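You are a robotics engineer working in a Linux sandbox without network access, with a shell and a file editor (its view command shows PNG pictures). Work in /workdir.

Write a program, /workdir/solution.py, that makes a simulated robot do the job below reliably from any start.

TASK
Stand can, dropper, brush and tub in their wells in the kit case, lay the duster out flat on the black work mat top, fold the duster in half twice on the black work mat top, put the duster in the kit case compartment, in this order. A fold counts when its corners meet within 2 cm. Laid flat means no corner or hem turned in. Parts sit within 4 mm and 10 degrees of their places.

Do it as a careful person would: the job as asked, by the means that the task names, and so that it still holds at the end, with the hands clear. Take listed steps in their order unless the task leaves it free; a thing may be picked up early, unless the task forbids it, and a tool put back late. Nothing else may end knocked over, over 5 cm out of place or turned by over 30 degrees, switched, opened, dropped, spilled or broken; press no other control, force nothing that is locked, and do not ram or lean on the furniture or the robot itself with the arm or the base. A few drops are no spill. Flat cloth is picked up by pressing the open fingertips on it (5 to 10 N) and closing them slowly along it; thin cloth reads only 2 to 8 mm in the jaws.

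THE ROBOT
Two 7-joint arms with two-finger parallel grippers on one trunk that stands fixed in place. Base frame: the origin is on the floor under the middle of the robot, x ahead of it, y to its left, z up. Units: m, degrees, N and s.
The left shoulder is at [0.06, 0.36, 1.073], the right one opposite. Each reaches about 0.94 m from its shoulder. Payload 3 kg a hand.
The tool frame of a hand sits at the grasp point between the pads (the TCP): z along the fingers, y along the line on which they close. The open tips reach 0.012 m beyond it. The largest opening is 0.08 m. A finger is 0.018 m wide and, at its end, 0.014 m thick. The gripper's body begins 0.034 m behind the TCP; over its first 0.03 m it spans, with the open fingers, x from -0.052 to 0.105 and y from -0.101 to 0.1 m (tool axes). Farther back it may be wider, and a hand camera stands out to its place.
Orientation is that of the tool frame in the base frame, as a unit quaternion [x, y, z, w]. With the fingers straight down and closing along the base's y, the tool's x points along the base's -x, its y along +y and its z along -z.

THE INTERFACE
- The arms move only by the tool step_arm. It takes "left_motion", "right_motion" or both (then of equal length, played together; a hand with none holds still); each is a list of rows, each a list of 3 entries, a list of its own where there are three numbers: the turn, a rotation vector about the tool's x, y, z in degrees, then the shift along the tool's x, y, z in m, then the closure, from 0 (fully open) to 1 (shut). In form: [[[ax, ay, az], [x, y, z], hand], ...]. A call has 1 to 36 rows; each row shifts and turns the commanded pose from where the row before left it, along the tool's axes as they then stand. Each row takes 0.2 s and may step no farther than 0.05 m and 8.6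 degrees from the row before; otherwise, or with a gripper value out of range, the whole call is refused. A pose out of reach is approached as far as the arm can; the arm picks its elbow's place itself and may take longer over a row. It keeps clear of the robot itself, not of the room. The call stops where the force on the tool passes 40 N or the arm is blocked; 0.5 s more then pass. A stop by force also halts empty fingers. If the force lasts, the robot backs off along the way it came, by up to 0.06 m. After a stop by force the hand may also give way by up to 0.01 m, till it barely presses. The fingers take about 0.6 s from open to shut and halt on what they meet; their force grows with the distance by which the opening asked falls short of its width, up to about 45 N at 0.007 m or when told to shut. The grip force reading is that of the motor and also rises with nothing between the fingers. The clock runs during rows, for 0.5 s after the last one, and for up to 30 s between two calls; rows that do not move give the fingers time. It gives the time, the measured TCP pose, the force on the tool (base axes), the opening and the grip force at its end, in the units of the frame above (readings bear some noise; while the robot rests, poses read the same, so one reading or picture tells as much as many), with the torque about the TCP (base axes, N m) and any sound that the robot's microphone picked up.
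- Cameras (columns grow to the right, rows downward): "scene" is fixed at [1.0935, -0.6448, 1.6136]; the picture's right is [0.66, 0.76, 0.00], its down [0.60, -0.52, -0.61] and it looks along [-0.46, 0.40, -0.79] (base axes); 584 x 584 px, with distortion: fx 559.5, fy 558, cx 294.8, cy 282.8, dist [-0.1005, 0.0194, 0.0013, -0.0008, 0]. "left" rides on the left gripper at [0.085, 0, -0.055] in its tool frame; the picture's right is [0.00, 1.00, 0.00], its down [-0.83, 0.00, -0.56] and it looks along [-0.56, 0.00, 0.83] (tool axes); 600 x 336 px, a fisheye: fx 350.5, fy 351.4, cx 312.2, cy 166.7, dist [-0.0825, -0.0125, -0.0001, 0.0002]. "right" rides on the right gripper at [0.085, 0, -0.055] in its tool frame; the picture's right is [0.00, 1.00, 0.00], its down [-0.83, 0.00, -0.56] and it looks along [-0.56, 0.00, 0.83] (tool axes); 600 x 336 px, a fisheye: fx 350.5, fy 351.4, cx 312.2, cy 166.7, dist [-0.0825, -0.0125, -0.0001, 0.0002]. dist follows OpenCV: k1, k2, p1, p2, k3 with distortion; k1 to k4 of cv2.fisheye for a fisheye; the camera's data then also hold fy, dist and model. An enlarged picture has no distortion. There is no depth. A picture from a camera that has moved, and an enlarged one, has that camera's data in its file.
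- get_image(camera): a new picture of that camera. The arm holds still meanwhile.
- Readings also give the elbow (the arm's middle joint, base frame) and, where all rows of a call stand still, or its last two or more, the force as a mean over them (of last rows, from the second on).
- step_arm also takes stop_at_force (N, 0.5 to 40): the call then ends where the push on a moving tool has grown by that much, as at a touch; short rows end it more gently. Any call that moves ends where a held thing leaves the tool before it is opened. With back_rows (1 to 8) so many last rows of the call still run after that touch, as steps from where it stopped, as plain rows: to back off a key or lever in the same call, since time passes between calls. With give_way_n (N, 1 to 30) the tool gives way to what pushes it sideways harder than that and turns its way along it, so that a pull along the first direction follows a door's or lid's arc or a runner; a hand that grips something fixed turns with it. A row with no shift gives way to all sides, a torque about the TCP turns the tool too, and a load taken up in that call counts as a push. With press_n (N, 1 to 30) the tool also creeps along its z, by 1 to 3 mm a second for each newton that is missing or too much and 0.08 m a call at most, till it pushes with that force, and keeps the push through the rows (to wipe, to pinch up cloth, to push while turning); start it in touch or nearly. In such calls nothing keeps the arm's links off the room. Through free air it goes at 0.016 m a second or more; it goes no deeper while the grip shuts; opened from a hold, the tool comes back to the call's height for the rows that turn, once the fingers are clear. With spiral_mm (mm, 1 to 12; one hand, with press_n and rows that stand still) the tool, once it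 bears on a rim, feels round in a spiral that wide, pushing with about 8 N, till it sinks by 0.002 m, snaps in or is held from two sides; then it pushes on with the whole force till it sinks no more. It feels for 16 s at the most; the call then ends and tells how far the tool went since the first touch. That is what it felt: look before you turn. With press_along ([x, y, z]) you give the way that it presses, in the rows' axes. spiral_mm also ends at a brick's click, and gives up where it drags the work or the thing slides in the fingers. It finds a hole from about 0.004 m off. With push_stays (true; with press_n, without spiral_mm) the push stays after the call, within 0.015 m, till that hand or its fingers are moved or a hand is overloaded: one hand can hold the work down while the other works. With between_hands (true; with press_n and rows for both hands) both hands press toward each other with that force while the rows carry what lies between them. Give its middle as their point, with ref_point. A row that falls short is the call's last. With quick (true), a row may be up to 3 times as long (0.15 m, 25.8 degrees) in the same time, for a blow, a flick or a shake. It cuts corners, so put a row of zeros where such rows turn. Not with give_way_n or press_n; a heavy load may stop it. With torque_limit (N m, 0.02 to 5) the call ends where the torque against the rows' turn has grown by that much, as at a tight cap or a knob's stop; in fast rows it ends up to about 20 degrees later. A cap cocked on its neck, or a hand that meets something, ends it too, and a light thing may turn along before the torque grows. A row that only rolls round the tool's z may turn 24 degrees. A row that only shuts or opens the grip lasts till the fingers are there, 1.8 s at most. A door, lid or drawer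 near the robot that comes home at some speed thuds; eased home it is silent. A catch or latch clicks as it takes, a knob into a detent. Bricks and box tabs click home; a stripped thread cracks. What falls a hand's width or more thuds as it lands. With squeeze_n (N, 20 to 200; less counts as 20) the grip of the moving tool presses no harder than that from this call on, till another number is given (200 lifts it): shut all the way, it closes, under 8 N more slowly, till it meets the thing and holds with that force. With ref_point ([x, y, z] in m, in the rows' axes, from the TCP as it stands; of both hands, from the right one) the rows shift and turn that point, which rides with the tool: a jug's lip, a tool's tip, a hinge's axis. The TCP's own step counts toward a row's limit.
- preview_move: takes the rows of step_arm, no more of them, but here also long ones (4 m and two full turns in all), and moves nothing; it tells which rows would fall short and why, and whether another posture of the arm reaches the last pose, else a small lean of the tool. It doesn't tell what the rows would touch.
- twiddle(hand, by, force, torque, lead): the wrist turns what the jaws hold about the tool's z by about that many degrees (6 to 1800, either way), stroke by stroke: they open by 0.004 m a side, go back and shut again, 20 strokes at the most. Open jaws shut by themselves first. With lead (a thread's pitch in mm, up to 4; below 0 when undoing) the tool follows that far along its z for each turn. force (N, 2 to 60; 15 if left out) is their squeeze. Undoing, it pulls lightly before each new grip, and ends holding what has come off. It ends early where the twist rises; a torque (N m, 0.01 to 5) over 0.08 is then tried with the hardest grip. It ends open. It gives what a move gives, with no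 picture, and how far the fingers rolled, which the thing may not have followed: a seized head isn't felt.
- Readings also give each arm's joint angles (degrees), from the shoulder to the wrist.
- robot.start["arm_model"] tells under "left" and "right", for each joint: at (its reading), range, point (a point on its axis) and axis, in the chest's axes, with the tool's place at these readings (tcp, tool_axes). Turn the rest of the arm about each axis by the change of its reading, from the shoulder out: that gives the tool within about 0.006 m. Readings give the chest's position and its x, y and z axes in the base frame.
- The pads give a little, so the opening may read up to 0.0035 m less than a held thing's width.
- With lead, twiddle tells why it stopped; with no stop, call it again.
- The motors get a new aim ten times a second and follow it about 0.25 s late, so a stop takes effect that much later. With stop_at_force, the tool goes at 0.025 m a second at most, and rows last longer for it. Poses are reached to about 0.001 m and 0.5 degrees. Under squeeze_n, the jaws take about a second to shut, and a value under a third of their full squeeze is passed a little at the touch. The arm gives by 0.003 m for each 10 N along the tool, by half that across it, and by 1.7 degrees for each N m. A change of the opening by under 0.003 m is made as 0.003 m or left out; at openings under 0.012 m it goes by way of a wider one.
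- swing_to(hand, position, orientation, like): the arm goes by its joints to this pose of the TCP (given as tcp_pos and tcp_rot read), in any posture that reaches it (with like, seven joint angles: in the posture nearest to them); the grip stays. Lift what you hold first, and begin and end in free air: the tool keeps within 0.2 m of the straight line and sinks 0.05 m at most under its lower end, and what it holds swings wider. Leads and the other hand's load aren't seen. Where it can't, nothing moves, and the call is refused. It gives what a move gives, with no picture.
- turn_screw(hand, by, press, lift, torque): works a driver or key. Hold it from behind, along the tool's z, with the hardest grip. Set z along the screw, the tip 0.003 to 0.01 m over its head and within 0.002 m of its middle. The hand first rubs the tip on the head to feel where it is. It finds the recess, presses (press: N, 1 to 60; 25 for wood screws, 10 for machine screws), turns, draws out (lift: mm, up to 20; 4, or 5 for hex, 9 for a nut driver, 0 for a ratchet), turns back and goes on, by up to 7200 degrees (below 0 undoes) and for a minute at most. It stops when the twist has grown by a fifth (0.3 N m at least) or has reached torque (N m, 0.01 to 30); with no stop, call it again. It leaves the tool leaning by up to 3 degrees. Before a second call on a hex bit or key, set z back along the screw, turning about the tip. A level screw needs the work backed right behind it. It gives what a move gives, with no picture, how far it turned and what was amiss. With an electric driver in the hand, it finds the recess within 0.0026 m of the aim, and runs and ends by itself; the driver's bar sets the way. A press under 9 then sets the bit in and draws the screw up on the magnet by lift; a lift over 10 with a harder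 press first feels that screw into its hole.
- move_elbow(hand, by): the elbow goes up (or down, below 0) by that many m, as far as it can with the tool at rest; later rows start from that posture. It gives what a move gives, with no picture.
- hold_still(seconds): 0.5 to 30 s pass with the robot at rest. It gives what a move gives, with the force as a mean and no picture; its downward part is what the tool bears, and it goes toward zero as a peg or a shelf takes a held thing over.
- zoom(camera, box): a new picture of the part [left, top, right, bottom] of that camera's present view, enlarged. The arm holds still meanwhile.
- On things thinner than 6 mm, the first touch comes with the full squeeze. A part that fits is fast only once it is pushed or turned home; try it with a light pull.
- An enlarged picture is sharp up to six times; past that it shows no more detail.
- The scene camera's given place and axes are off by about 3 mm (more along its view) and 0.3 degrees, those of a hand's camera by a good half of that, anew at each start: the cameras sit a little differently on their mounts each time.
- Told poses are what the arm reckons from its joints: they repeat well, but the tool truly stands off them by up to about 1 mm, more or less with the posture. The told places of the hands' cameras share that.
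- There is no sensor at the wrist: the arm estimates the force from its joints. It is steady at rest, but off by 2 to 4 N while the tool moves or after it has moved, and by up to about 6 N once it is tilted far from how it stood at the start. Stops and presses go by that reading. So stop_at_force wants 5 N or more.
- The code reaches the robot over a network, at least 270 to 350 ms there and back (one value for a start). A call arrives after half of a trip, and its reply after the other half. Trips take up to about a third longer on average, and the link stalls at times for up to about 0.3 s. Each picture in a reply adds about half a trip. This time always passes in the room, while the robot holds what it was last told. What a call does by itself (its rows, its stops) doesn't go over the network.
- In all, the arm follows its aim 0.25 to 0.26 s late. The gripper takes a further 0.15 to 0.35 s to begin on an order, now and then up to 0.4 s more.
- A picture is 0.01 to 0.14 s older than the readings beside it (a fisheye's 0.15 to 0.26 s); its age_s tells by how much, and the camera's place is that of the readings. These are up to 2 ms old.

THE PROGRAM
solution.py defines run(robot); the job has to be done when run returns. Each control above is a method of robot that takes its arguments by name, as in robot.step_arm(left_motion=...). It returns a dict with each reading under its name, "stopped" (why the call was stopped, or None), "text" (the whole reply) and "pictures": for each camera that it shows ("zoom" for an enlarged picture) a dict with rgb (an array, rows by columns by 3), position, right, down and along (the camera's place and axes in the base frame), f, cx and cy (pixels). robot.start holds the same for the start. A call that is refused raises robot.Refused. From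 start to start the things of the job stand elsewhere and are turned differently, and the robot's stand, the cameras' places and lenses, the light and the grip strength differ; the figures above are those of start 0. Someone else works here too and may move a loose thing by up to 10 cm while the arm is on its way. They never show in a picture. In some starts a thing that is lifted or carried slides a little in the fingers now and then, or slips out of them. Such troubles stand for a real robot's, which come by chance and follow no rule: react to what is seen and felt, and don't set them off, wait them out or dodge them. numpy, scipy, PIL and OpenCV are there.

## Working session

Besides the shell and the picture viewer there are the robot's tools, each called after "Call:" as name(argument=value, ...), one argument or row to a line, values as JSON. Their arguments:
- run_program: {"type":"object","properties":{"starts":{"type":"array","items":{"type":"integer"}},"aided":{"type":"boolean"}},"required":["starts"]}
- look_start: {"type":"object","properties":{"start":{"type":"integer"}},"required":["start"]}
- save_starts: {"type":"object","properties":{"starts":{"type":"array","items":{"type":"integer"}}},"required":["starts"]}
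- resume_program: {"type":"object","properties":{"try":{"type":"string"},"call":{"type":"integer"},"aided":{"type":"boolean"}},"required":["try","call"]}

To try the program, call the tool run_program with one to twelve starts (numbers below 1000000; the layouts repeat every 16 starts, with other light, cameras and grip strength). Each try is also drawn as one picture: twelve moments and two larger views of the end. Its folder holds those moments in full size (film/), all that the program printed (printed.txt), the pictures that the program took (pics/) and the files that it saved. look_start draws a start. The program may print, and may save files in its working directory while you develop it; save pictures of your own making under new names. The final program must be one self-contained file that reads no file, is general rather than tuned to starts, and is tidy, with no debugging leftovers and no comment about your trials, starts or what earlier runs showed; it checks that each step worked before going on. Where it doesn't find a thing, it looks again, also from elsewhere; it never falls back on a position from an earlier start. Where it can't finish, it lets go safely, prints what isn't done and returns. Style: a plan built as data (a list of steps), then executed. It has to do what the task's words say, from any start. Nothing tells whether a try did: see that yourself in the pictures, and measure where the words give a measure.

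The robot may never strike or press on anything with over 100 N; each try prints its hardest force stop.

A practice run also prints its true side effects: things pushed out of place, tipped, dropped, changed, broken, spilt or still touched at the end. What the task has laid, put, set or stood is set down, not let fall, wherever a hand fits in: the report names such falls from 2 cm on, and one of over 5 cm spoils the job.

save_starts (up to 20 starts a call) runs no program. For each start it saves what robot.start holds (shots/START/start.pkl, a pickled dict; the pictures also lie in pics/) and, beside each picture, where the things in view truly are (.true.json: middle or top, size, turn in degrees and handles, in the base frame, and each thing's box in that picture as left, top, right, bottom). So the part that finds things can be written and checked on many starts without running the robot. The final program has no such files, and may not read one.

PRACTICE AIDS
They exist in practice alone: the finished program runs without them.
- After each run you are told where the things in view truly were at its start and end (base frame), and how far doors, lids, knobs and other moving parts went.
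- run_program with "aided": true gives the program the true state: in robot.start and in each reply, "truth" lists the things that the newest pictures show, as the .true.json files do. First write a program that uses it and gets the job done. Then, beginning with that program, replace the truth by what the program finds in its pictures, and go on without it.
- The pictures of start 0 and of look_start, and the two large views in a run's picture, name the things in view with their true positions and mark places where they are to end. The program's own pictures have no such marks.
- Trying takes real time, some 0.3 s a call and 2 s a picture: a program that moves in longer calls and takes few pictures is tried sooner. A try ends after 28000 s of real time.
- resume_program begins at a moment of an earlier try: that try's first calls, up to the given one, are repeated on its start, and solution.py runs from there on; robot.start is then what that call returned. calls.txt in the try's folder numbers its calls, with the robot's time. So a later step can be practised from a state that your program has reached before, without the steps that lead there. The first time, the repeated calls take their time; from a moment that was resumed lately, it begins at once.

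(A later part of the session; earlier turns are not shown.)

```bash
cd /workdir; ls -la . src dev; wc -l src/*.py; cat dev/build.sh
```

```text
.:
total 112
drwxr-xr-x  8 agent agent  4096 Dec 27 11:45 .
drwxr-xr-x 22 root  root   4096 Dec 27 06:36 ..
drwxr-xr-x  2 agent agent  4096 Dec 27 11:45 dev
drwxr-xr-x  2 agent agent  4096 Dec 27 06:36 pics
drwxr-xr-x 86 agent agent  4096 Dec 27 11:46 runs
drwxr-xr-x 24 agent agent  4096 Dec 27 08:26 shots
-rw-r--r--  1 agent agent 80477 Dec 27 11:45 solution.py
drwxr-xr-x  2 agent agent  4096 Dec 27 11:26 src
drwxr-xr-x  3 agent agent  4096 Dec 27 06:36 start0

dev:
total 176
drwxr-xr-x 2 agent agent 4096 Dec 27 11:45 .
drwxr-xr-x 8 agent agent 4096 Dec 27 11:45 ..
-rw-r--r-- 1 agent agent 6181 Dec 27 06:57 base.py
-rwxr-xr-x 1 agent agent  160 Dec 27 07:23 build.sh
-rw-r--r-- 1 agent agent 3134 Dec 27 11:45 devtools.py
-rwxr-xr-x 1 agent agent  331 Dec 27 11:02 lg.sh
-rw-r--r-- 1 agent agent  458 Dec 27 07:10 lib.py
-rw-r--r-- 1 agent agent 1782 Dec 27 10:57 mock.py
-rw-r--r-- 1 agent agent  514 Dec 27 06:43 mont.py
-rwxr-xr-x 1 agent agent  237 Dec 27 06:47 show.sh
-rw-r--r-- 1 agent agent 2691 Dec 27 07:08 t_col.py
-rw-r--r-- 1 agent agent 1408 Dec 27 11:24 t_dish.py
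-rw-r--r-- 1 agent agent  679 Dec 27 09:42 t_fall.py
-rw-r--r-- 1 agent agent 1427 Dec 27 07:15 t_find.py
-rw-r--r-- 1 agent agent  911 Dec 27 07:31 t_hand.py
-rw-r--r-- 1 agent agent 1205 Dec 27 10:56 t_out.py
-rw-r--r-- 1 agent agent 1213 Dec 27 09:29 t_plan.py
-rw-r--r-- 1 agent agent 1132 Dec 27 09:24 t_plan2.py
-rw-r--r-- 1 agent agent 1114 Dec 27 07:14 t_prof.py
-rw-r--r-- 1 agent agent 1807 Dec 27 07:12 t_rings.py
-rw-r--r-- 1 agent agent 1893 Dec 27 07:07 t_wells.py
-rw-r--r-- 1 agent agent  827 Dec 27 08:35 tops.py
-rw-r--r-- 1 agent agent 1414 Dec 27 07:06 util.py
-rw-r--r-- 1 agent agent 3679 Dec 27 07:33 x_c1.py
-rw-r--r-- 1 agent agent 1428 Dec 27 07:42 x_c2.py
-rw-r--r-- 1 agent agent 4618 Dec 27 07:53 x_c3.py
-rw-r--r-- 1 agent agent 4764 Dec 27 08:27 x_c4.py
-rw-r--r-- 1 agent agent 3128 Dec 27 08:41 x_c5.py
-rw-r--r-- 1 agent agent 6051 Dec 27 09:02 x_c6.py
-rw-r--r-- 1 agent agent 1291 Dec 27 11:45 x_l1.py
-rw-r--r-- 1 agent agent 1495 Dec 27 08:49 x_m1.py
-rw-r--r-- 1 agent agent  837 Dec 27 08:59 x_m2.py
-rw-r--r-- 1 agent agent  322 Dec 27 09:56 x_p2.py
-rw-r--r-- 1 agent agent 1251 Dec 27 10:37 x_parts.py
-rw-r--r-- 1 agent agent 2897 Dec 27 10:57 x_r1.py
-rw-r--r-- 1 agent agent 2116 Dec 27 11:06 x_r2.py
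-rw-r--r-- 1 agent agent 2092 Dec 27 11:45 x_w1.py
-rw-r--r-- 1 agent agent 8800 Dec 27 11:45 xlib.py

src:
total 88
drwxr-xr-x 2 agent agent  4096 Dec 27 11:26 .
drwxr-xr-x 8 agent agent  4096 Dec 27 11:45 ..
-rw-r--r-- 1 agent agent  2738 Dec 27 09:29 00_head.py
-rw-r--r-- 1 agent agent  2989 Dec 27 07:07 10_view.py
-rw-r--r-- 1 agent agent 14321 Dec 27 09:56 20_find.py
-rw-r--r-- 1 agent agent  2678 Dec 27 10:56 25_outline.py
-rw-r--r-- 1 agent agent  9529 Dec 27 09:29 30_arms.py
-rw-r--r-- 1 agent agent 20891 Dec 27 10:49 40_parts.py
-rw-r--r-- 1 agent agent  6569 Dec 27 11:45 50_cloth.py
-rw-r--r-- 1 agent agent  7537 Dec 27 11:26 60_duster.py
   70 src/00_head.py
   66 src/10_view.py
  287 src/20_find.py
   50 src/25_outline.py
  206 src/30_arms.py
  397 src/40_parts.py
  124 src/50_cloth.py
  117 src/60_duster.py
 1317 total
#!/bin/bash
# build.sh experiment.py
cd /workdir; cat src/[0-8]*.py dev/devtools.py "$@" > solution.py; python3 -m py_compile solution.py && rm -rf __pycache__
```

```bash
cd /workdir; cat src/00_head.py src/10_view.py src/25_outline.py src/30_arms.py
```

```text
"""Pack the cleaning kit: stand four parts in their wells, spread the duster, fold it twice and stow it."""
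from dataclasses import dataclass, replace

import cv2
import numpy as np
from scipy import ndimage
from scipy.optimize import least_squares
from scipy.spatial import cKDTree
from scipy.spatial.transform import Rotation

UP = np.array([0.0, 0.0, 1.0])

# ---------------------------------------------------------------- what the things are like (m)

TABLE_Z = 0.740
MAT_Z = 0.742
MAT_SIDE = 0.34
BENCH = ((0.45, -0.85), (1.15, 0.45))       # the stretch of table within the arms' range

# The case's frame: origin in the middle of the row of wells, x away from the compartment.
CASE_FLOOR_Z, CASE_BLOCK_Z, CASE_RIM_Z = 0.744, 0.7695, 0.774
CASE_OUTLINE = ((-0.217, -0.103), (0.039, 0.103))
CASE_BLOCK = ((-0.035, -0.099), (0.035, 0.099))
CASE_COMPARTMENT = ((-0.212, -0.099), (-0.036, 0.099))


@dataclass(frozen=True)
class Part:
    """A round part. Heights count from its foot."""
    name: str
    rings: tuple        # (height, radius) at each corner of its outline and each change of colour
    bands: tuple        # (from, to, colour)
    grip_height: float
    grip_width: float
    well_y: float
    well_radius: float

    @property
    def height(self):
        return self.rings[-1][0]

    @property
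    def radius(self):
        return max(r for _, r in self.rings)

    def radius_at(self, height):
        return np.interp(height, *zip(*self.rings))


CAN = Part(
    "can", rings=((.002, .0179), (.0243, .0178), (.0588, .0178), (.0833, .0182), (.106, .0183), (.108, .0171)),
    bands=((.005, .021, "red"), (.027, .056, "label"), (.062, .104, "red")),
    grip_height=0.094, grip_width=0.037, well_y=0.0715, well_radius=0.0194)
DROPPER = Part(
    "dropper", rings=((.002, .0101), (.0129, .0100), (.031, .0101), (.043, .0102), (.046, .0102), (.0505, .0069),
                      (.0593, .007), (.0626, .0029), (.074, .0015)),
    bands=((.004, .011, "leaf"), (.015, .029, "label"), (.033, .041, "leaf"), (.045, .048, "label"),
           (.053, .061, "leaf")),
    grip_height=0.050, grip_width=0.020, well_y=0.0265, well_radius=0.0114)
BRUSH = Part(
    "brush", rings=((0, .014), (.031, .0139), (.048, .0116), (.057, .0118), (.083, .0145), (.090, .010)),
    bands=((.004, .044, "wood"), (.061, .088, "black")),
    grip_height=0.079, grip_width=0.028, well_y=-0.0145, well_radius=0.0149)
TUB = Part(
    "tub", rings=((0, .0227), (.018, .0226), (.0458, .0227), (.065, .0235), (.0766, .0236)),
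    bands=((.003, .015, "blue"), (.021, .043, "label"), (.049, .062, "blue"), (.067, .075, "label")),
    grip_height=0.066, grip_width=0.047, well_y=-0.0685, well_radius=0.0244)
PARTS = (CAN, DROPPER, BRUSH, TUB)


# ---------------------------------------------------------------- pictures

class View:
    """A picture with its camera. `mount` corrects the camera's seat: a turn, then a shift, in its own axes."""

    def __init__(self, picture, mount=None):
        self.picture = picture
        self.rgb = picture["rgb"].astype(np.float32)
        self.focal = np.array([picture["f"], picture.get("fy", picture["f"])], float)
        self.middle = np.array([picture["cx"], picture["cy"]], float)
        self.dist = picture.get("dist")
        self.fisheye = picture.get("model") == "fisheye"
        self.seat(mount)

    def seat(self, mount):
        told = np.array([self.picture[k] for k in ("right", "down", "along")], float).T
        self.axes, self.origin = told, np.array(self.picture["position"], float)
        if mount is not None:
            self.axes = told @ Rotation.from_rotvec(mount[:3]).as_matrix()
            self.origin = self.origin + told @ mount[3:]

    def project(self, points):
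        """Pixels of points (..., 3); far outside the picture for what the lens cannot see."""
        local = (np.asarray(points, float) - self.origin) @ self.axes
        flat = local[..., :2] / np.maximum(local[..., 2:], 1e-6)
        r2 = (flat ** 2).sum(-1, keepdims=True)
        k = self.dist
        if k is not None and self.fisheye:
            r = np.sqrt(r2) + 1e-12
            t = np.arctan(r)
            flat = flat * t * np.polyval([k[3], k[2], k[1], k[0], 1], t * t) / r
        elif k is not None:
            tangential = np.array([k[3], k[2]])
            flat = flat * (np.polyval([k[4], k[1], k[0], 1], r2) + 2 * (flat @ tangential)[..., None]) + r2 * tangential
        return np.where(r2 < (6.0 if self.fisheye else 2.0), self.middle + self.focal * flat, -1e4)

    def shows(self, points, border=1):
        pixels = self.project(points)
        return ((pixels >= border) & (pixels <= np.array(self.rgb.shape[1::-1]) - 1 - border)).all(-1)

    def sample(self, points, image=None):
        """The picture (or a map of its size) at points; zero outside."""
        image = self.rgb if image is None else image
        pixels = self.project(points).astype(np.float32)
        listed = pixels.reshape(-1, 2)
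        padded = np.resize(listed, (-(-len(listed) // 512), 512, 2))
        values = cv2.remap(image, padded, None, cv2.INTER_LINEAR)
        return values.reshape(-1, *image.shape[2:])[:len(listed)].reshape(pixels.shape[:-1] + image.shape[2:])


def grid(low, high, step, z):
    """Points of a level plane; the first index runs along x, the second along y."""
    x, y = np.meshgrid(*(np.arange(a, b, step) for a, b in zip(low, high)), indexing="ij")
    return np.stack([x, y, np.full_like(x, z)], -1)


def heading(degrees):
    return np.array([np.cos(np.radians(degrees)), np.sin(np.radians(degrees)), 0.0])


def unit(v):
    return v / max(np.linalg.norm(v), 1e-12)


def ramp(x, low, high):
    return np.clip((x - low) / (high - low), 0.0, 1.0)


# ---------------------------------------------------------------- the duster

DUSTER_SIDE = 0.264
CLOTH_Z = 0.745


class Outline:
    """The duster seen from above: its rim, counter-clockwise, in steps of a millimetre."""

    def __init__(self, rim):
        self.rim = rim
        flat = rim[:, :2].astype(np.float32)
        moments = cv2.moments(flat)
        self.middle = np.array([moments["m10"] / moments["m00"], moments["m01"] / moments["m00"], CLOTH_Z])
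        self.share = moments["m00"] / DUSTER_SIDE ** 2        # of the whole duster's area
        self.hull = np.sort(cv2.convexHull(flat, returnPoints=False).ravel())

    def corner_indices(self):
        """The four points of the rim that span the largest quadrilateral."""
        x, y = self.rim[self.hull, :2].T
        spans = ((x[None, :, None] - x[:, None, None]) * (y - y[:, None, None])
                 - (y[None, :, None] - y[:, None, None]) * (x - x[:, None, None]))
        a, c = np.unravel_index(np.ptp(spans, axis=2).argmax(), spans.shape[:2])
        return np.sort(self.hull[[a, c, spans[a, c].argmin(), spans[a, c].argmax()]])

    def corners(self, forward=0.0):
        """Near left, near right, far right and far left, for one who faces along a heading."""
        corners = self.rim[self.corner_indices()]
        ways = np.array([heading(forward + a) for a in (135, 225, 315, 45)])
        return max((np.roll(corners, k, 0) for k in range(4)), key=lambda turned: (turned * ways).sum())

    def angles(self, arm=22):
        """The inner angle at each point of the rim, between the points that many millimetres to its sides."""
        back, ahead = (np.roll(self.rim, k, 0) - self.rim for k in (arm, -arm))
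        return np.degrees(np.arctan2(np.cross(ahead, back)[:, 2], (ahead * back).sum(1))) % 360


def find_duster(view, around, reach, step=0.001):
    """The outline of the largest yellow patch near a place, or None."""
    plane = grid(around[:2] - reach, around[:2] + reach, step, CLOTH_Z)
    mask = (view.sample(plane, colour_map(view, "yellow")) > 0.5).astype(np.uint8)
    mask = cv2.morphologyEx(mask, cv2.MORPH_CLOSE, np.ones((3, 3), np.uint8))
    patch = max(cv2.findContours(mask, cv2.RETR_EXTERNAL, cv2.CHAIN_APPROX_NONE)[0], key=cv2.contourArea, default=None)
    if patch is None or cv2.contourArea(patch) * step ** 2 < 0.08 * DUSTER_SIDE ** 2:
        return None
    rim = ndimage.gaussian_filter1d(plane[patch[:, 0, 1], patch[:, 0, 0]], 1.0, axis=0, mode="wrap")
    along = np.cumsum(np.linalg.norm(rim - np.roll(rim, 1, 0), axis=1))
    return Outline(np.stack([np.interp(np.arange(0, along[-1], 0.001), along, v, period=along[-1]) for v in rim.T], -1))


# ---------------------------------------------------------------- the arms

class Trouble(Exception):
    """A step did not go as planned."""


DOWN = Rotation.from_quat([0, 1, 0, 0])
FULL_OPENING = 0.08
SHOULDERS = {"left": np.array([0.06, 0.36, 1.073]), "right": np.array([0.06, -0.36, 1.073])}
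LENS = np.array([0.085, 0.0, -0.055])       # a hand camera's place in the tool frame


@dataclass(frozen=True, eq=False)
class Pose:
    """A hand's pose. At yaw 0 the jaws close along y; `lean` tilts the fingers toward +x and +y (degrees)."""
    at: np.ndarray
    yaw: float
    lean: tuple = (0.0, 0.0)
    opening: float = 0.0

    @property
    def turn(self):
        tilt = Rotation.from_rotvec(np.cross([*self.lean[:2], 0.0], UP), degrees=True)
        return tilt * Rotation.from_euler("z", self.yaw, degrees=True) * DOWN

    @property
    def pointing(self):
        return self.turn.apply(UP)

    def turned_to(self, turn):
        """This pose with another orientation, its yaw counted on from the present one."""
        pointing = turn.apply(UP)
        lean = unit(pointing[:2]) * np.degrees(np.arccos(np.clip(-pointing[2], -1, 1)))
        extra = (turn.inv() * replace(self, lean=lean).turn).as_rotvec(degrees=True)[2]
        return replace(self, yaw=self.yaw + extra, lean=lean)

    def tipped(self, old, new):
        """This pose turned the shortest way that takes one direction to another."""
        return self.turned_to(Rotation.align_vectors([new], [old])[0] * self.turn)

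    def shifted(self, by):
        return replace(self, at=self.at + np.asarray(by, float))

    def raised_to(self, z):
        return replace(self, at=np.r_[self.at[:2], z])

    def opened(self, opening):
        return replace(self, opening=opening)

    def toward(self, other, share):
        def mix(a, b):
            return np.add(a, share * np.subtract(b, a))
        return Pose(mix(self.at, other.at), mix(self.yaw, other.yaw), mix(self.lean[:2], other.lean[:2]),
                    mix(self.opening, other.opening))

    def degrees_to(self, other):
        return np.linalg.norm([other.yaw - self.yaw, *np.subtract(other.lean[:2], self.lean[:2])])


def looking_at(target, distance, yaw, lean=(0.0, 0.0), opening=FULL_OPENING):
    """The pose whose camera has a target at that distance, in the part of its picture free of the fingers."""
    pose = Pose(np.asarray(target, float), yaw, lean, opening)
    sight = np.array([-np.sin(np.radians(28)), 0.0, np.cos(np.radians(28))])
    return pose.shifted(-pose.turn.apply(LENS + distance * sight))


def reach_left(hand, pose):
    """How much farther the arm could stretch at a pose."""
    pointing = pose.pointing
    to_shoulder = SHOULDERS[hand] - (pose.at - 0.207 * pointing)
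    along = to_shoulder @ pointing
    return 0.708 - np.hypot(along, np.linalg.norm(to_shoulder - along * pointing) - 0.088)


class Arms:
    """Moves the hands through poses and keeps their last readings."""

    def __init__(self, robot):
        self.robot = robot
        self.pose = {hand: Pose(np.zeros(3), 0.0, opening=robot.start[hand + "_width"]) for hand in SHOULDERS}
        self.read(robot.start)

    def read(self, reply):
        self.reply = reply
        for hand, pose in self.pose.items():
            pose = pose.turned_to(Rotation.from_quat(reply[hand + "_tcp_rot"]))
            self.pose[hand] = replace(pose, at=np.array(reply[hand + "_tcp_pos"], float))

    def width(self, hand):
        return self.reply[hand + "_width"]

    def rows(self, hand, poses):
        rows = []
        for a, b in zip([self.pose[hand], *poses], poses):
            back = a.turn.inv()
            rows.append([(back * b.turn).as_rotvec(degrees=True).tolist(), back.apply(b.at - a.at).tolist(),
                         float(np.clip(1 - b.opening / FULL_OPENING, 0, 1))])
        return rows

    def between(self, ways, step, degrees):
        """Fill in poses so that no row is longer than `step` or turns more than `degrees`."""
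        filled = {hand: [self.pose[hand]] for hand in ways}
        for goals in zip(*ways.values()):
            legs = [(poses[-1], goal) for poses, goal in zip(filled.values(), goals)]
            count = int(max(max(np.linalg.norm(b.at - a.at) / step, a.degrees_to(b) / degrees) for a, b in legs)) + 1
            for poses, (a, b) in zip(filled.values(), legs):
                poses += [a.toward(b, (k + 1) / count) for k in range(count)]
        return {hand: poses[1:] for hand, poses in filled.items()}

    def play(self, ways, step=0.04, **options):
        """Lead each hand through its list of poses; tells why the motion was stopped, if it was."""
        filled = self.between(ways, step, 7.5)
        for first in range(0, len(next(iter(filled.values()))), 36):
            batch = {hand: poses[first:first + 36] for hand, poses in filled.items()}
            reply = self.robot.step_arm(**{hand + "_motion": self.rows(hand, poses) for hand, poses in batch.items()},
                                        **options)
            self.pose.update({hand: poses[-1] for hand, poses in batch.items()})
            self.read(reply)
            if reply["stopped"]:
                return reply["stopped"]
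            for hand, poses in batch.items():
                if "press_n" not in options and np.linalg.norm(self.pose[hand].at - poses[-1].at) > 0.008:
                    return f"the {hand} arm fell short"
        return None

    def move(self, ways, step=0.04, **options):
        """As `play`, where nothing should stop the hands."""
        stopped = self.play(ways, step, **options)
        if stopped:
            raise Trouble(stopped)

    def can_follow(self, hand, poses):
        rows = self.rows(hand, self.between({hand: poses}, 1.0, 45)[hand])
        return not any("fall short" in key for key in self.robot.preview_move(**{hand + "_motion": rows}))


class Eyes:
    """Takes pictures, with each camera's seat as far as it is known."""

    def __init__(self, robot, arms):
        self.robot, self.arms = robot, arms
        self.first = robot.start["pictures"]
        self.first_pose = dict(arms.pose)
        self.mount = {camera: None for camera in self.first}

    def look(self, camera):
        return View(self.robot.get_image(camera=camera)["pictures"][camera], self.mount[camera])

    def lens(self, camera):
        """The camera as it stands now, without a new picture."""
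        picture = dict(self.first[camera])
        if camera in SHOULDERS:
            then, now = self.first_pose[camera], self.arms.pose[camera]
            turn = now.turn * then.turn.inv()
            picture.update({axis: turn.apply(picture[axis]) for axis in ("right", "down", "along")},
                           position=now.at + turn.apply(picture["position"] - then.at))
        return View(picture)

    def zoom(self, camera, target, radius):
        """An enlarged picture of what lies within a radius of a target."""
        lens = self.lens(camera)
        size = np.array(lens.rgb.shape[1::-1])
        half = min(lens.focal[0] * radius / np.linalg.norm(target - lens.origin), size.min() / 2)
        middle = np.clip(lens.project(target), half, size - half)
        box = [int(v) for v in (*(middle - half), *(middle + half))]
        return View(self.robot.zoom(camera=camera, box=box)["pictures"]["zoom"], self.mount[camera])


# ---------------------------------------------------------------- keeping clear

def hand_boxes(opening):
    """The hand as boxes (low corner, high corner) in the tool frame."""
    boxes = [((-.022, -.102, -.060), (.022, .102, -.034)), ((-.032, -.102, -.126), (.032, .102, -.060)),
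             ((-.052, -.022, -.110), (0.0, .022, -.050)), ((.073, -.016, -.090), (.114, .016, -.046)),
             ((.030, -.012, -.110), (.090, .012, -.070)), ((-.050, -.050, -.250), (.050, .050, -.110))]
    for back, front, thickness in ((-.005, .012, .016), (-.020, -.005, .021), (-.034, -.020, .026)):
        inner, outer = opening / 2, opening / 2 + thickness
        boxes += [((-.0105, inner, back), (.0105, outer, front)), ((-.0105, -outer, back), (.0105, -inner, front))]
    return np.array(boxes)


def clearance(pose, points):
    """The gap between the hand and the nearest of the points, or the table."""
    boxes, turn = hand_boxes(pose.opening), pose.turn.as_matrix()
    middles, halves = boxes.mean(1), (boxes[:, 1] - boxes[:, 0]) / 2
    gap = pose.at[2] + (middles @ turn[2] - halves @ np.abs(turn[2])).min() - MAT_Z
    local = (points[np.linalg.norm(points - pose.at, axis=1) < 0.2] - pose.at) @ turn
    outside = np.abs(local[:, None] - middles) - halves
    return (np.linalg.norm(np.maximum(outside, 0), axis=-1) + np.minimum(outside.max(-1), 0)).min(initial=gap)


def part_skin(part, foot, axis=UP):
    """Points all over a part."""
    across = unit(np.cross(axis, [0.3, 0.5, 0.8]))
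    spokes = Rotation.from_rotvec(np.outer(np.arange(0, 360, 30), axis), degrees=True).apply(across)
    heights = np.linspace(0, part.height, 11)[:, None, None]
    return np.r_[(foot + heights * axis + part.radius_at(heights) * spokes).reshape(-1, 3), [foot + part.height * axis]]


def case_skin(case):
    """Points all over the rim of the case and its block of wells."""
    cells = grid(CASE_OUTLINE[0], np.add(CASE_OUTLINE[1], 0.003), 0.00645, 0).reshape(-1, 3)[:, :2]
    rim, block = cells[~within(cells, CASE_OUTLINE, 0.005)], cells[within(cells, CASE_BLOCK)][::2]
    return np.r_[case.to_base(*rim.T, CASE_RIM_Z), case.to_base(*block.T, CASE_BLOCK_Z)]
```

```bash
cd /workdir; cat src/50_cloth.py src/60_duster.py
```

```text
# ---------------------------------------------------------------- handling cloth

GAP = 0.04              # the width of cloth that a pinch gathers
TOUCH_Z = 0.7575        # the TCP's height with the fingertips on cloth that lies on the mat
YAWS = {"left": (-250, 90), "right": (-130, 200)}


def bearing(v):
    return np.degrees(np.arctan2(v[1], v[0]))


def in_reach(hand, pose):
    """The pose leaned away from the shoulder, about its fingertips, till the arm reaches it."""
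    tips = pose.at + 0.012 * pose.pointing
    away = unit((tips - SHOULDERS[hand])[:2])
    for extra in range(0, 80, 2):
        leaned = replace(pose, lean=np.add(pose.lean[:2], extra * away))
        leaned = replace(leaned, at=tips - 0.012 * leaned.pointing)
        if reach_left(hand, leaned) >= 0.012:
            break
    return leaned


def nip(hand, point, across, yaw, gap=GAP, lean=(0.0, 0.0), z=TOUCH_Z):
    """The pose with the open fingertips on the cloth round a point, closing along a heading, at about that yaw."""
    yaw = min((y for y in across + 90 + 180 * np.arange(-4, 4) if YAWS[hand][0] < y < YAWS[hand][1]),
              key=lambda y: abs(y - yaw))
    pose = Pose(np.r_[point[:2], z - 0.012], yaw, lean, gap)
    pose = in_reach(hand, pose.shifted(-0.012 * pose.pointing))
    return pose.shifted(0.009 * abs(pose.turn.as_matrix()[2, 0]) * UP)


class Hands:
    """Pinches, drapes and lets go of cloth with one hand or both."""

    def __init__(self, arms):
        self.arms = arms
        self.held = {}          # the pose at which each hand pinched

    def go(self, poses, step=0.025, **options):
        """Lead the hands through a list of {hand: pose}."""
        self.arms.move({hand: [in_reach(hand, at[hand]) for at in poses] for hand in poses[0]}, step, **options)

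    def hover(self, nips):
        """Bring the open hands over their nips, each from its own side."""
        now, middle = self.arms.pose, np.mean([pose.at for pose in nips.values()], 0)
        self.go([{hand: now[hand].raised_to(max(now[hand].at[2], TRAVEL_Z)) for hand in nips},
                 {hand: pose.raised_to(TRAVEL_Z).shifted(0.04 * unit(pose.at - middle)) for hand, pose in nips.items()},
                 {hand: pose.shifted(0.06 * UP) for hand, pose in nips.items()},
                 {hand: pose.shifted(0.022 * UP) for hand, pose in nips.items()}], step=0.045)

    def press(self, ways, force):
        """Follow poses with the fingertips pressed down."""
        return self.arms.play(ways, press_n=force, press_along=self.arms.pose[min(ways)].turn.inv().apply(-UP).tolist())

    def pinch(self, nips, outward=None, force=7):
        """Press the fingertips on the cloth and close them slowly; with `outward`, only the outer finger slides."""
        arms = self.arms
        self.hover(nips)
        arms.play({hand: [pose] for hand, pose in nips.items()}, step=0.006, stop_at_force=7)
        self.held = {hand: arms.pose[hand] for hand in nips}
        steps = int(max(pose.opening - 0.008 for pose in nips.values()) / 0.0045)
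        self.press({hand: [pose.opened(w).shifted(outward[hand] * (w - pose.opening) / 2 if outward else 0)
                           for w in [pose.opening] * 4 + [*np.linspace(pose.opening, 0.008, steps + 1)[1:], 0, 0, 0]]
                    for hand, pose in self.held.items()}, force)
        for _ in range(4):      # jaws that halt on a bunch hold weakly once it gives
            weak = [hand for hand in nips if arms.reply[hand + "_gripper_force"] < 11]
            if weak:
                arms.play({hand: [arms.pose[hand].opened(w) for w in (0.005, 0.005, 0, 0, 0, 0)] for hand in weak})
        self.held = {hand: arms.pose[hand].opened(0) for hand in nips}
        self.check_hold()

    def check_hold(self):
        for hand in self.held:
            if self.arms.width(hand) < 0.001:
                raise Trouble(f"the duster is not in the {hand} hand")

    def middle(self):
        return np.mean([pose.at for pose in self.held.values()], 0)

    def placed(self, point, z, turn=0.0, lean=np.zeros(3)):
        """The holding hands, as far apart as they pinched, with their middle at a point and a height."""
        about = Rotation.from_euler("z", turn, degrees=True)
        return {hand: Pose(np.r_[point[:2], z] + about.apply((pose.at - self.middle()) * [1, 1, 0]), pose.yaw + turn,
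                           (about.apply([*pose.lean[:2], 0]) + lean)[:2]) for hand, pose in self.held.items()}

    def carry(self, poses, step=0.025):
        self.go(poses, step)
        self.check_hold()

    def hang(self, length):
        """Lift what is pinched till it hangs free; returns that height."""
        start = self.middle()
        self.carry([self.placed(start, start[2] + rise) for rise in (0.04, length + 0.03)])
        return start[2] + length + 0.03

    def drape(self, length, end, toward, turn=0.0, trail=0.0, step=0.018):
        """Lay hanging cloth down, from its lower end on, along a direction; the hands stop at a point."""
        high, lean = self.hang(length), -trail * toward
        self.carry([self.placed(end - toward * (length + 0.03), high, turn, lean)])
        self.carry([self.placed(end - toward * (left * length + slack), end[2] + up * length, turn, lean)
                    for left, slack, up in ((1, 0.02, 1), (0.62, 0.012, 0.7), (0.27, 0.012, 0.37), (0, 0.008, 0.08), (0, 0, 0))],
                   step)

    def release(self, outward=None, opening=0.03):
        """Open and rise; with `outward`, only the outer finger moves."""
        ways = {}
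        for hand in self.held:
            way = [self.arms.pose[hand].opened(w).shifted(outward * w / 2 if outward is not None else 0)
                   for w in opening * np.array([0.25, 0.5, 0.75, 1, 1, 1])]
            ways[hand] = way + [way[-1].shifted(rise * UP) for rise in (0.025, 0.1)]
        self.held = {}
        self.arms.play(ways)

    def smooth_out(self, outward):
        """Let go by undoing the pinch: the outer fingertips stroke the gathered cloth flat."""
        arms, hands = self.arms, list(self.held)
        arms.play({hand: [arms.pose[hand].shifted(-0.008 * outward[hand]).raised_to(TOUCH_Z)] for hand in hands}, step=0.005)
        self.press({hand: [arms.pose[hand].opened(w).shifted(outward[hand] * w / 2)
                           for w in [0, 0, 0, *np.linspace(0.008, GAP + 0.012, 10), GAP + 0.012]] for hand in hands}, 4)
        self.held = {}
        arms.play({hand: [arms.pose[hand].opened(GAP + 0.012).shifted(rise * UP) for rise in (0.02, 0.1)] for hand in hands})


# ---------------------------------------------------------------- spreading, folding and stowing the duster

ASIDE = Pose(np.array([0.52, 0.25, 0.98]), -90.0, opening=GAP)      # where the left hand waits
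FOLD_HEADING = 150      # the first fold is laid down this way, so that both hands reach the second
K = dict(slant=0, lap=0.010, side=0.014, in1=0.02, bias1=0.002, trail1=12, half=0.05, bias2=0.011, trail2=10,
         g1=0.04, g2=0.04, g3=0.04, lap3=0.0, off3=0.0, z3=0.81)


class Duster:
    """Spreads the duster on the mat, folds it and stows it."""

    def __init__(self, bench):
        self.bench, self.arms, self.eyes = bench, bench.arms, bench.eyes
        self.hands = Hands(bench.arms)
        self.outline = None

    def on_mat(self, x, y, z):
        """A point counted from the mat's middle, along the base's axes."""
        return np.r_[self.bench.mat.origin + [x, y], z]

    def look(self, around=None, radius=0.2):
        """Look down on a place, the mat if none is given, and note the duster's outline there."""
        around = self.on_mat(0, 0, MAT_Z) if around is None else around
        goals = {"left": ASIDE.shifted([0, max(around[1] + 0.1, 0), 0]),
                 "right": looking_at(around - [0.04, 0, 0], 2.5 * radius, 0, opening=GAP)}
        now = self.arms.pose
        self.arms.move({hand: [now[hand].raised_to(max(now[hand].at[2], TRAVEL_Z)), goals[hand]] for hand in goals}, step=0.048)
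        self.outline = find_duster(self.eyes.zoom("right", around, radius), around, 1.2 * radius)
        if self.outline is None:
            raise Trouble("the duster is not to be seen")
        return self.outline

    def lift_from_dish(self):
        """Pinch the two near corners, clear of the dish's walls, and lift them till the duster hangs spread."""
        corners = self.outline.corners()
        forward = bearing(corners[2] + corners[3] - corners[0] - corners[1])
        ahead, left = heading(forward), heading(forward + 90)
        depth = (self.outline.rim @ ahead).min() + 0.034
        self.hands.pinch({hand: nip(hand, corner + ahead * (depth - corner @ ahead) + inset * left, forward, yaw, gap, (0, 12), 0.762)
                          for hand, corner, inset, yaw, gap in (("left", corners[0], -0.012, -90, 0.026),
                                                                ("right", corners[1], 0.017, 90, 0.035))})
        start = self.hands.middle()
        self.hands.carry([self.hands.placed(start + 0.01 * ahead, start[2] + 0.06)], step=0.02)
        self.hands.held = {hand: Pose(start + [0, side * 0.116, 0], -90 * side) for hand, side in (("left", 1), ("right", -1))}
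        self.hands.carry([self.hands.placed(start - [0, 0.05, 0], 1.02)], step=0.035)

    def lay_away(self, turn=0.0):
        """Drape the hanging duster away from the robot, so that its free edge lies flat on the near side."""
        self.hands.carry([self.hands.placed(self.on_mat(-0.16, 0, 0), 1.03, turn)], step=0.035)
        self.hands.carry([self.hands.placed(self.on_mat(x, 0, 0), z, turn, lean * heading(0))
                          for x, z, lean in ((-0.15, 0.995, 0), (-0.06, 0.91, 10), (0.02, 0.845, 20), (0.07, 0.795, 25))])
        self.hands.release(opening=GAP)

    def lay_toward(self):
        """Take the near corners and drape the duster toward the robot, flat on the mat."""
        corners = self.outline.corners()
        forward = bearing(corners[0] - corners[1]) - 90
        nips, outward = {}, {}
        for hand, corner, side in (("left", corners[0], 1), ("right", corners[1], -1)):
            outward[hand] = heading(forward + 180 - side * K["slant"])
            point = corner - outward[hand] * (K["lap"] + GAP / 2) - heading(forward + 90) * side * K["side"]
            nips[hand] = nip(hand, point, bearing(outward[hand]), -side * 110)
        self.hands.pinch(nips, outward)
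        inset = (self.hands.middle() - corners[:2].mean(0)) @ heading(forward)
        self.hands.drape(DUSTER_SIDE - inset, self.on_mat(inset - 0.143, 0.005, 0.768), heading(180), -forward, step=0.022)
        self.hands.smooth_out({hand: heading(bearing(way) - forward) for hand, way in outward.items()})

    def fold_once(self):
        """Pinch both ends of the middle line, lift it till the halves hang together, and drape them."""
        corners = self.outline.corners()
        left, right = (corners[0] + corners[3]) / 2, (corners[1] + corners[2]) / 2
        line = bearing(left - right)
        shift = heading(line - 90) * K["bias1"]
        self.hands.pinch({"left": nip("left", left + shift - K["in1"] * heading(line), line + 90, -90, K["g1"]),
                          "right": nip("right", right + shift + K["in1"] * heading(line), line + 90, 90, K["g1"])})
        length, toward = (DUSTER_SIDE - K["g1"]) / 2, heading(FOLD_HEADING)
        self.hands.drape(length, self.on_mat(-0.03, 0.01, 0.761) + toward * (length - DUSTER_SIDE / 4), toward,
                         FOLD_HEADING - 90 - line, K["trail1"])
        self.hands.release(toward)

    def fold_again(self):
        """Fold the strip as the sheet was folded, about the line that brings its open corners together."""
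        corners = self.outline.corners(FOLD_HEADING + 180)
        toward = unit(corners[2] - corners[3])
        across = np.cross(toward, UP)
        middle = (corners[2] + corners[3]) / 2 + across * 0.064 - toward * K["bias2"]
        self.hands.pinch({hand: nip(hand, middle + side * K["half"] * across, bearing(toward), bearing(across) - 90 - side * 90,
                                    K["g2"], -side * 20 * across[:2], TOUCH_Z + 0.001)
                          for hand, side in (("left", 1), ("right", -1))})
        length = (DUSTER_SIDE - K["g2"]) / 2
        self.hands.drape(length, np.r_[middle[:2], 0.764] + toward * (length - DUSTER_SIDE / 4), toward, 0, K["trail2"])
        self.hands.release(toward)
        self.arms.move({"left": [self.arms.pose["left"].shifted(0.08 * across)]})

    def stow(self):
        """Take the folded duster by its last fold and draw it, low, over the case's wall into the compartment."""
        case = self.bench.case
        corners = self.outline.corners(FOLD_HEADING - 90)
        out = heading(bearing(corners[0] - corners[1]) + 90)
        along = heading(case.yaw - 90)
        edge = (corners[0] + corners[1]) / 2 + K["off3"] * np.cross(UP, out)
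        edge = edge + out * ((self.outline.rim - edge) @ out)[np.abs(np.cross(self.outline.rim - edge, out)[:, 2]) < 0.01].max()
        self.hands.pinch({"right": nip("right", edge - out * (K["lap3"] + K["g3"] / 2), bearing(out), -30, K["g3"], z=TOUCH_Z + 0.003)},
                         {"right": out})
        turn = (bearing(along) - bearing(out) + 180) % 360 - 180
        x, wall = np.mean(CASE_COMPARTMENT, 0)[0] - 0.003, CASE_OUTLINE[1][1]
        start = self.hands.middle()
        self.hands.carry([self.hands.placed(start + 0.02 * out, 0.775),
                          self.hands.placed(case.to_base(x, wall + 0.09, 0), 0.78, turn),
                          self.hands.placed(case.to_base(x, wall + 0.04, 0), K["z3"] - 0.01, turn),
                          self.hands.placed(case.to_base(x, wall, 0), K["z3"], turn),
                          self.hands.placed(case.to_base(x, wall - 0.08, 0), K["z3"] - 0.01, turn),
                          self.hands.placed(case.to_base(x, wall - 0.12, 0), 0.775, turn),
                          self.hands.placed(case.to_base(x, wall - 0.145, 0), 0.765, turn)], step=0.012)
        self.hands.release(along, 0.025)
```

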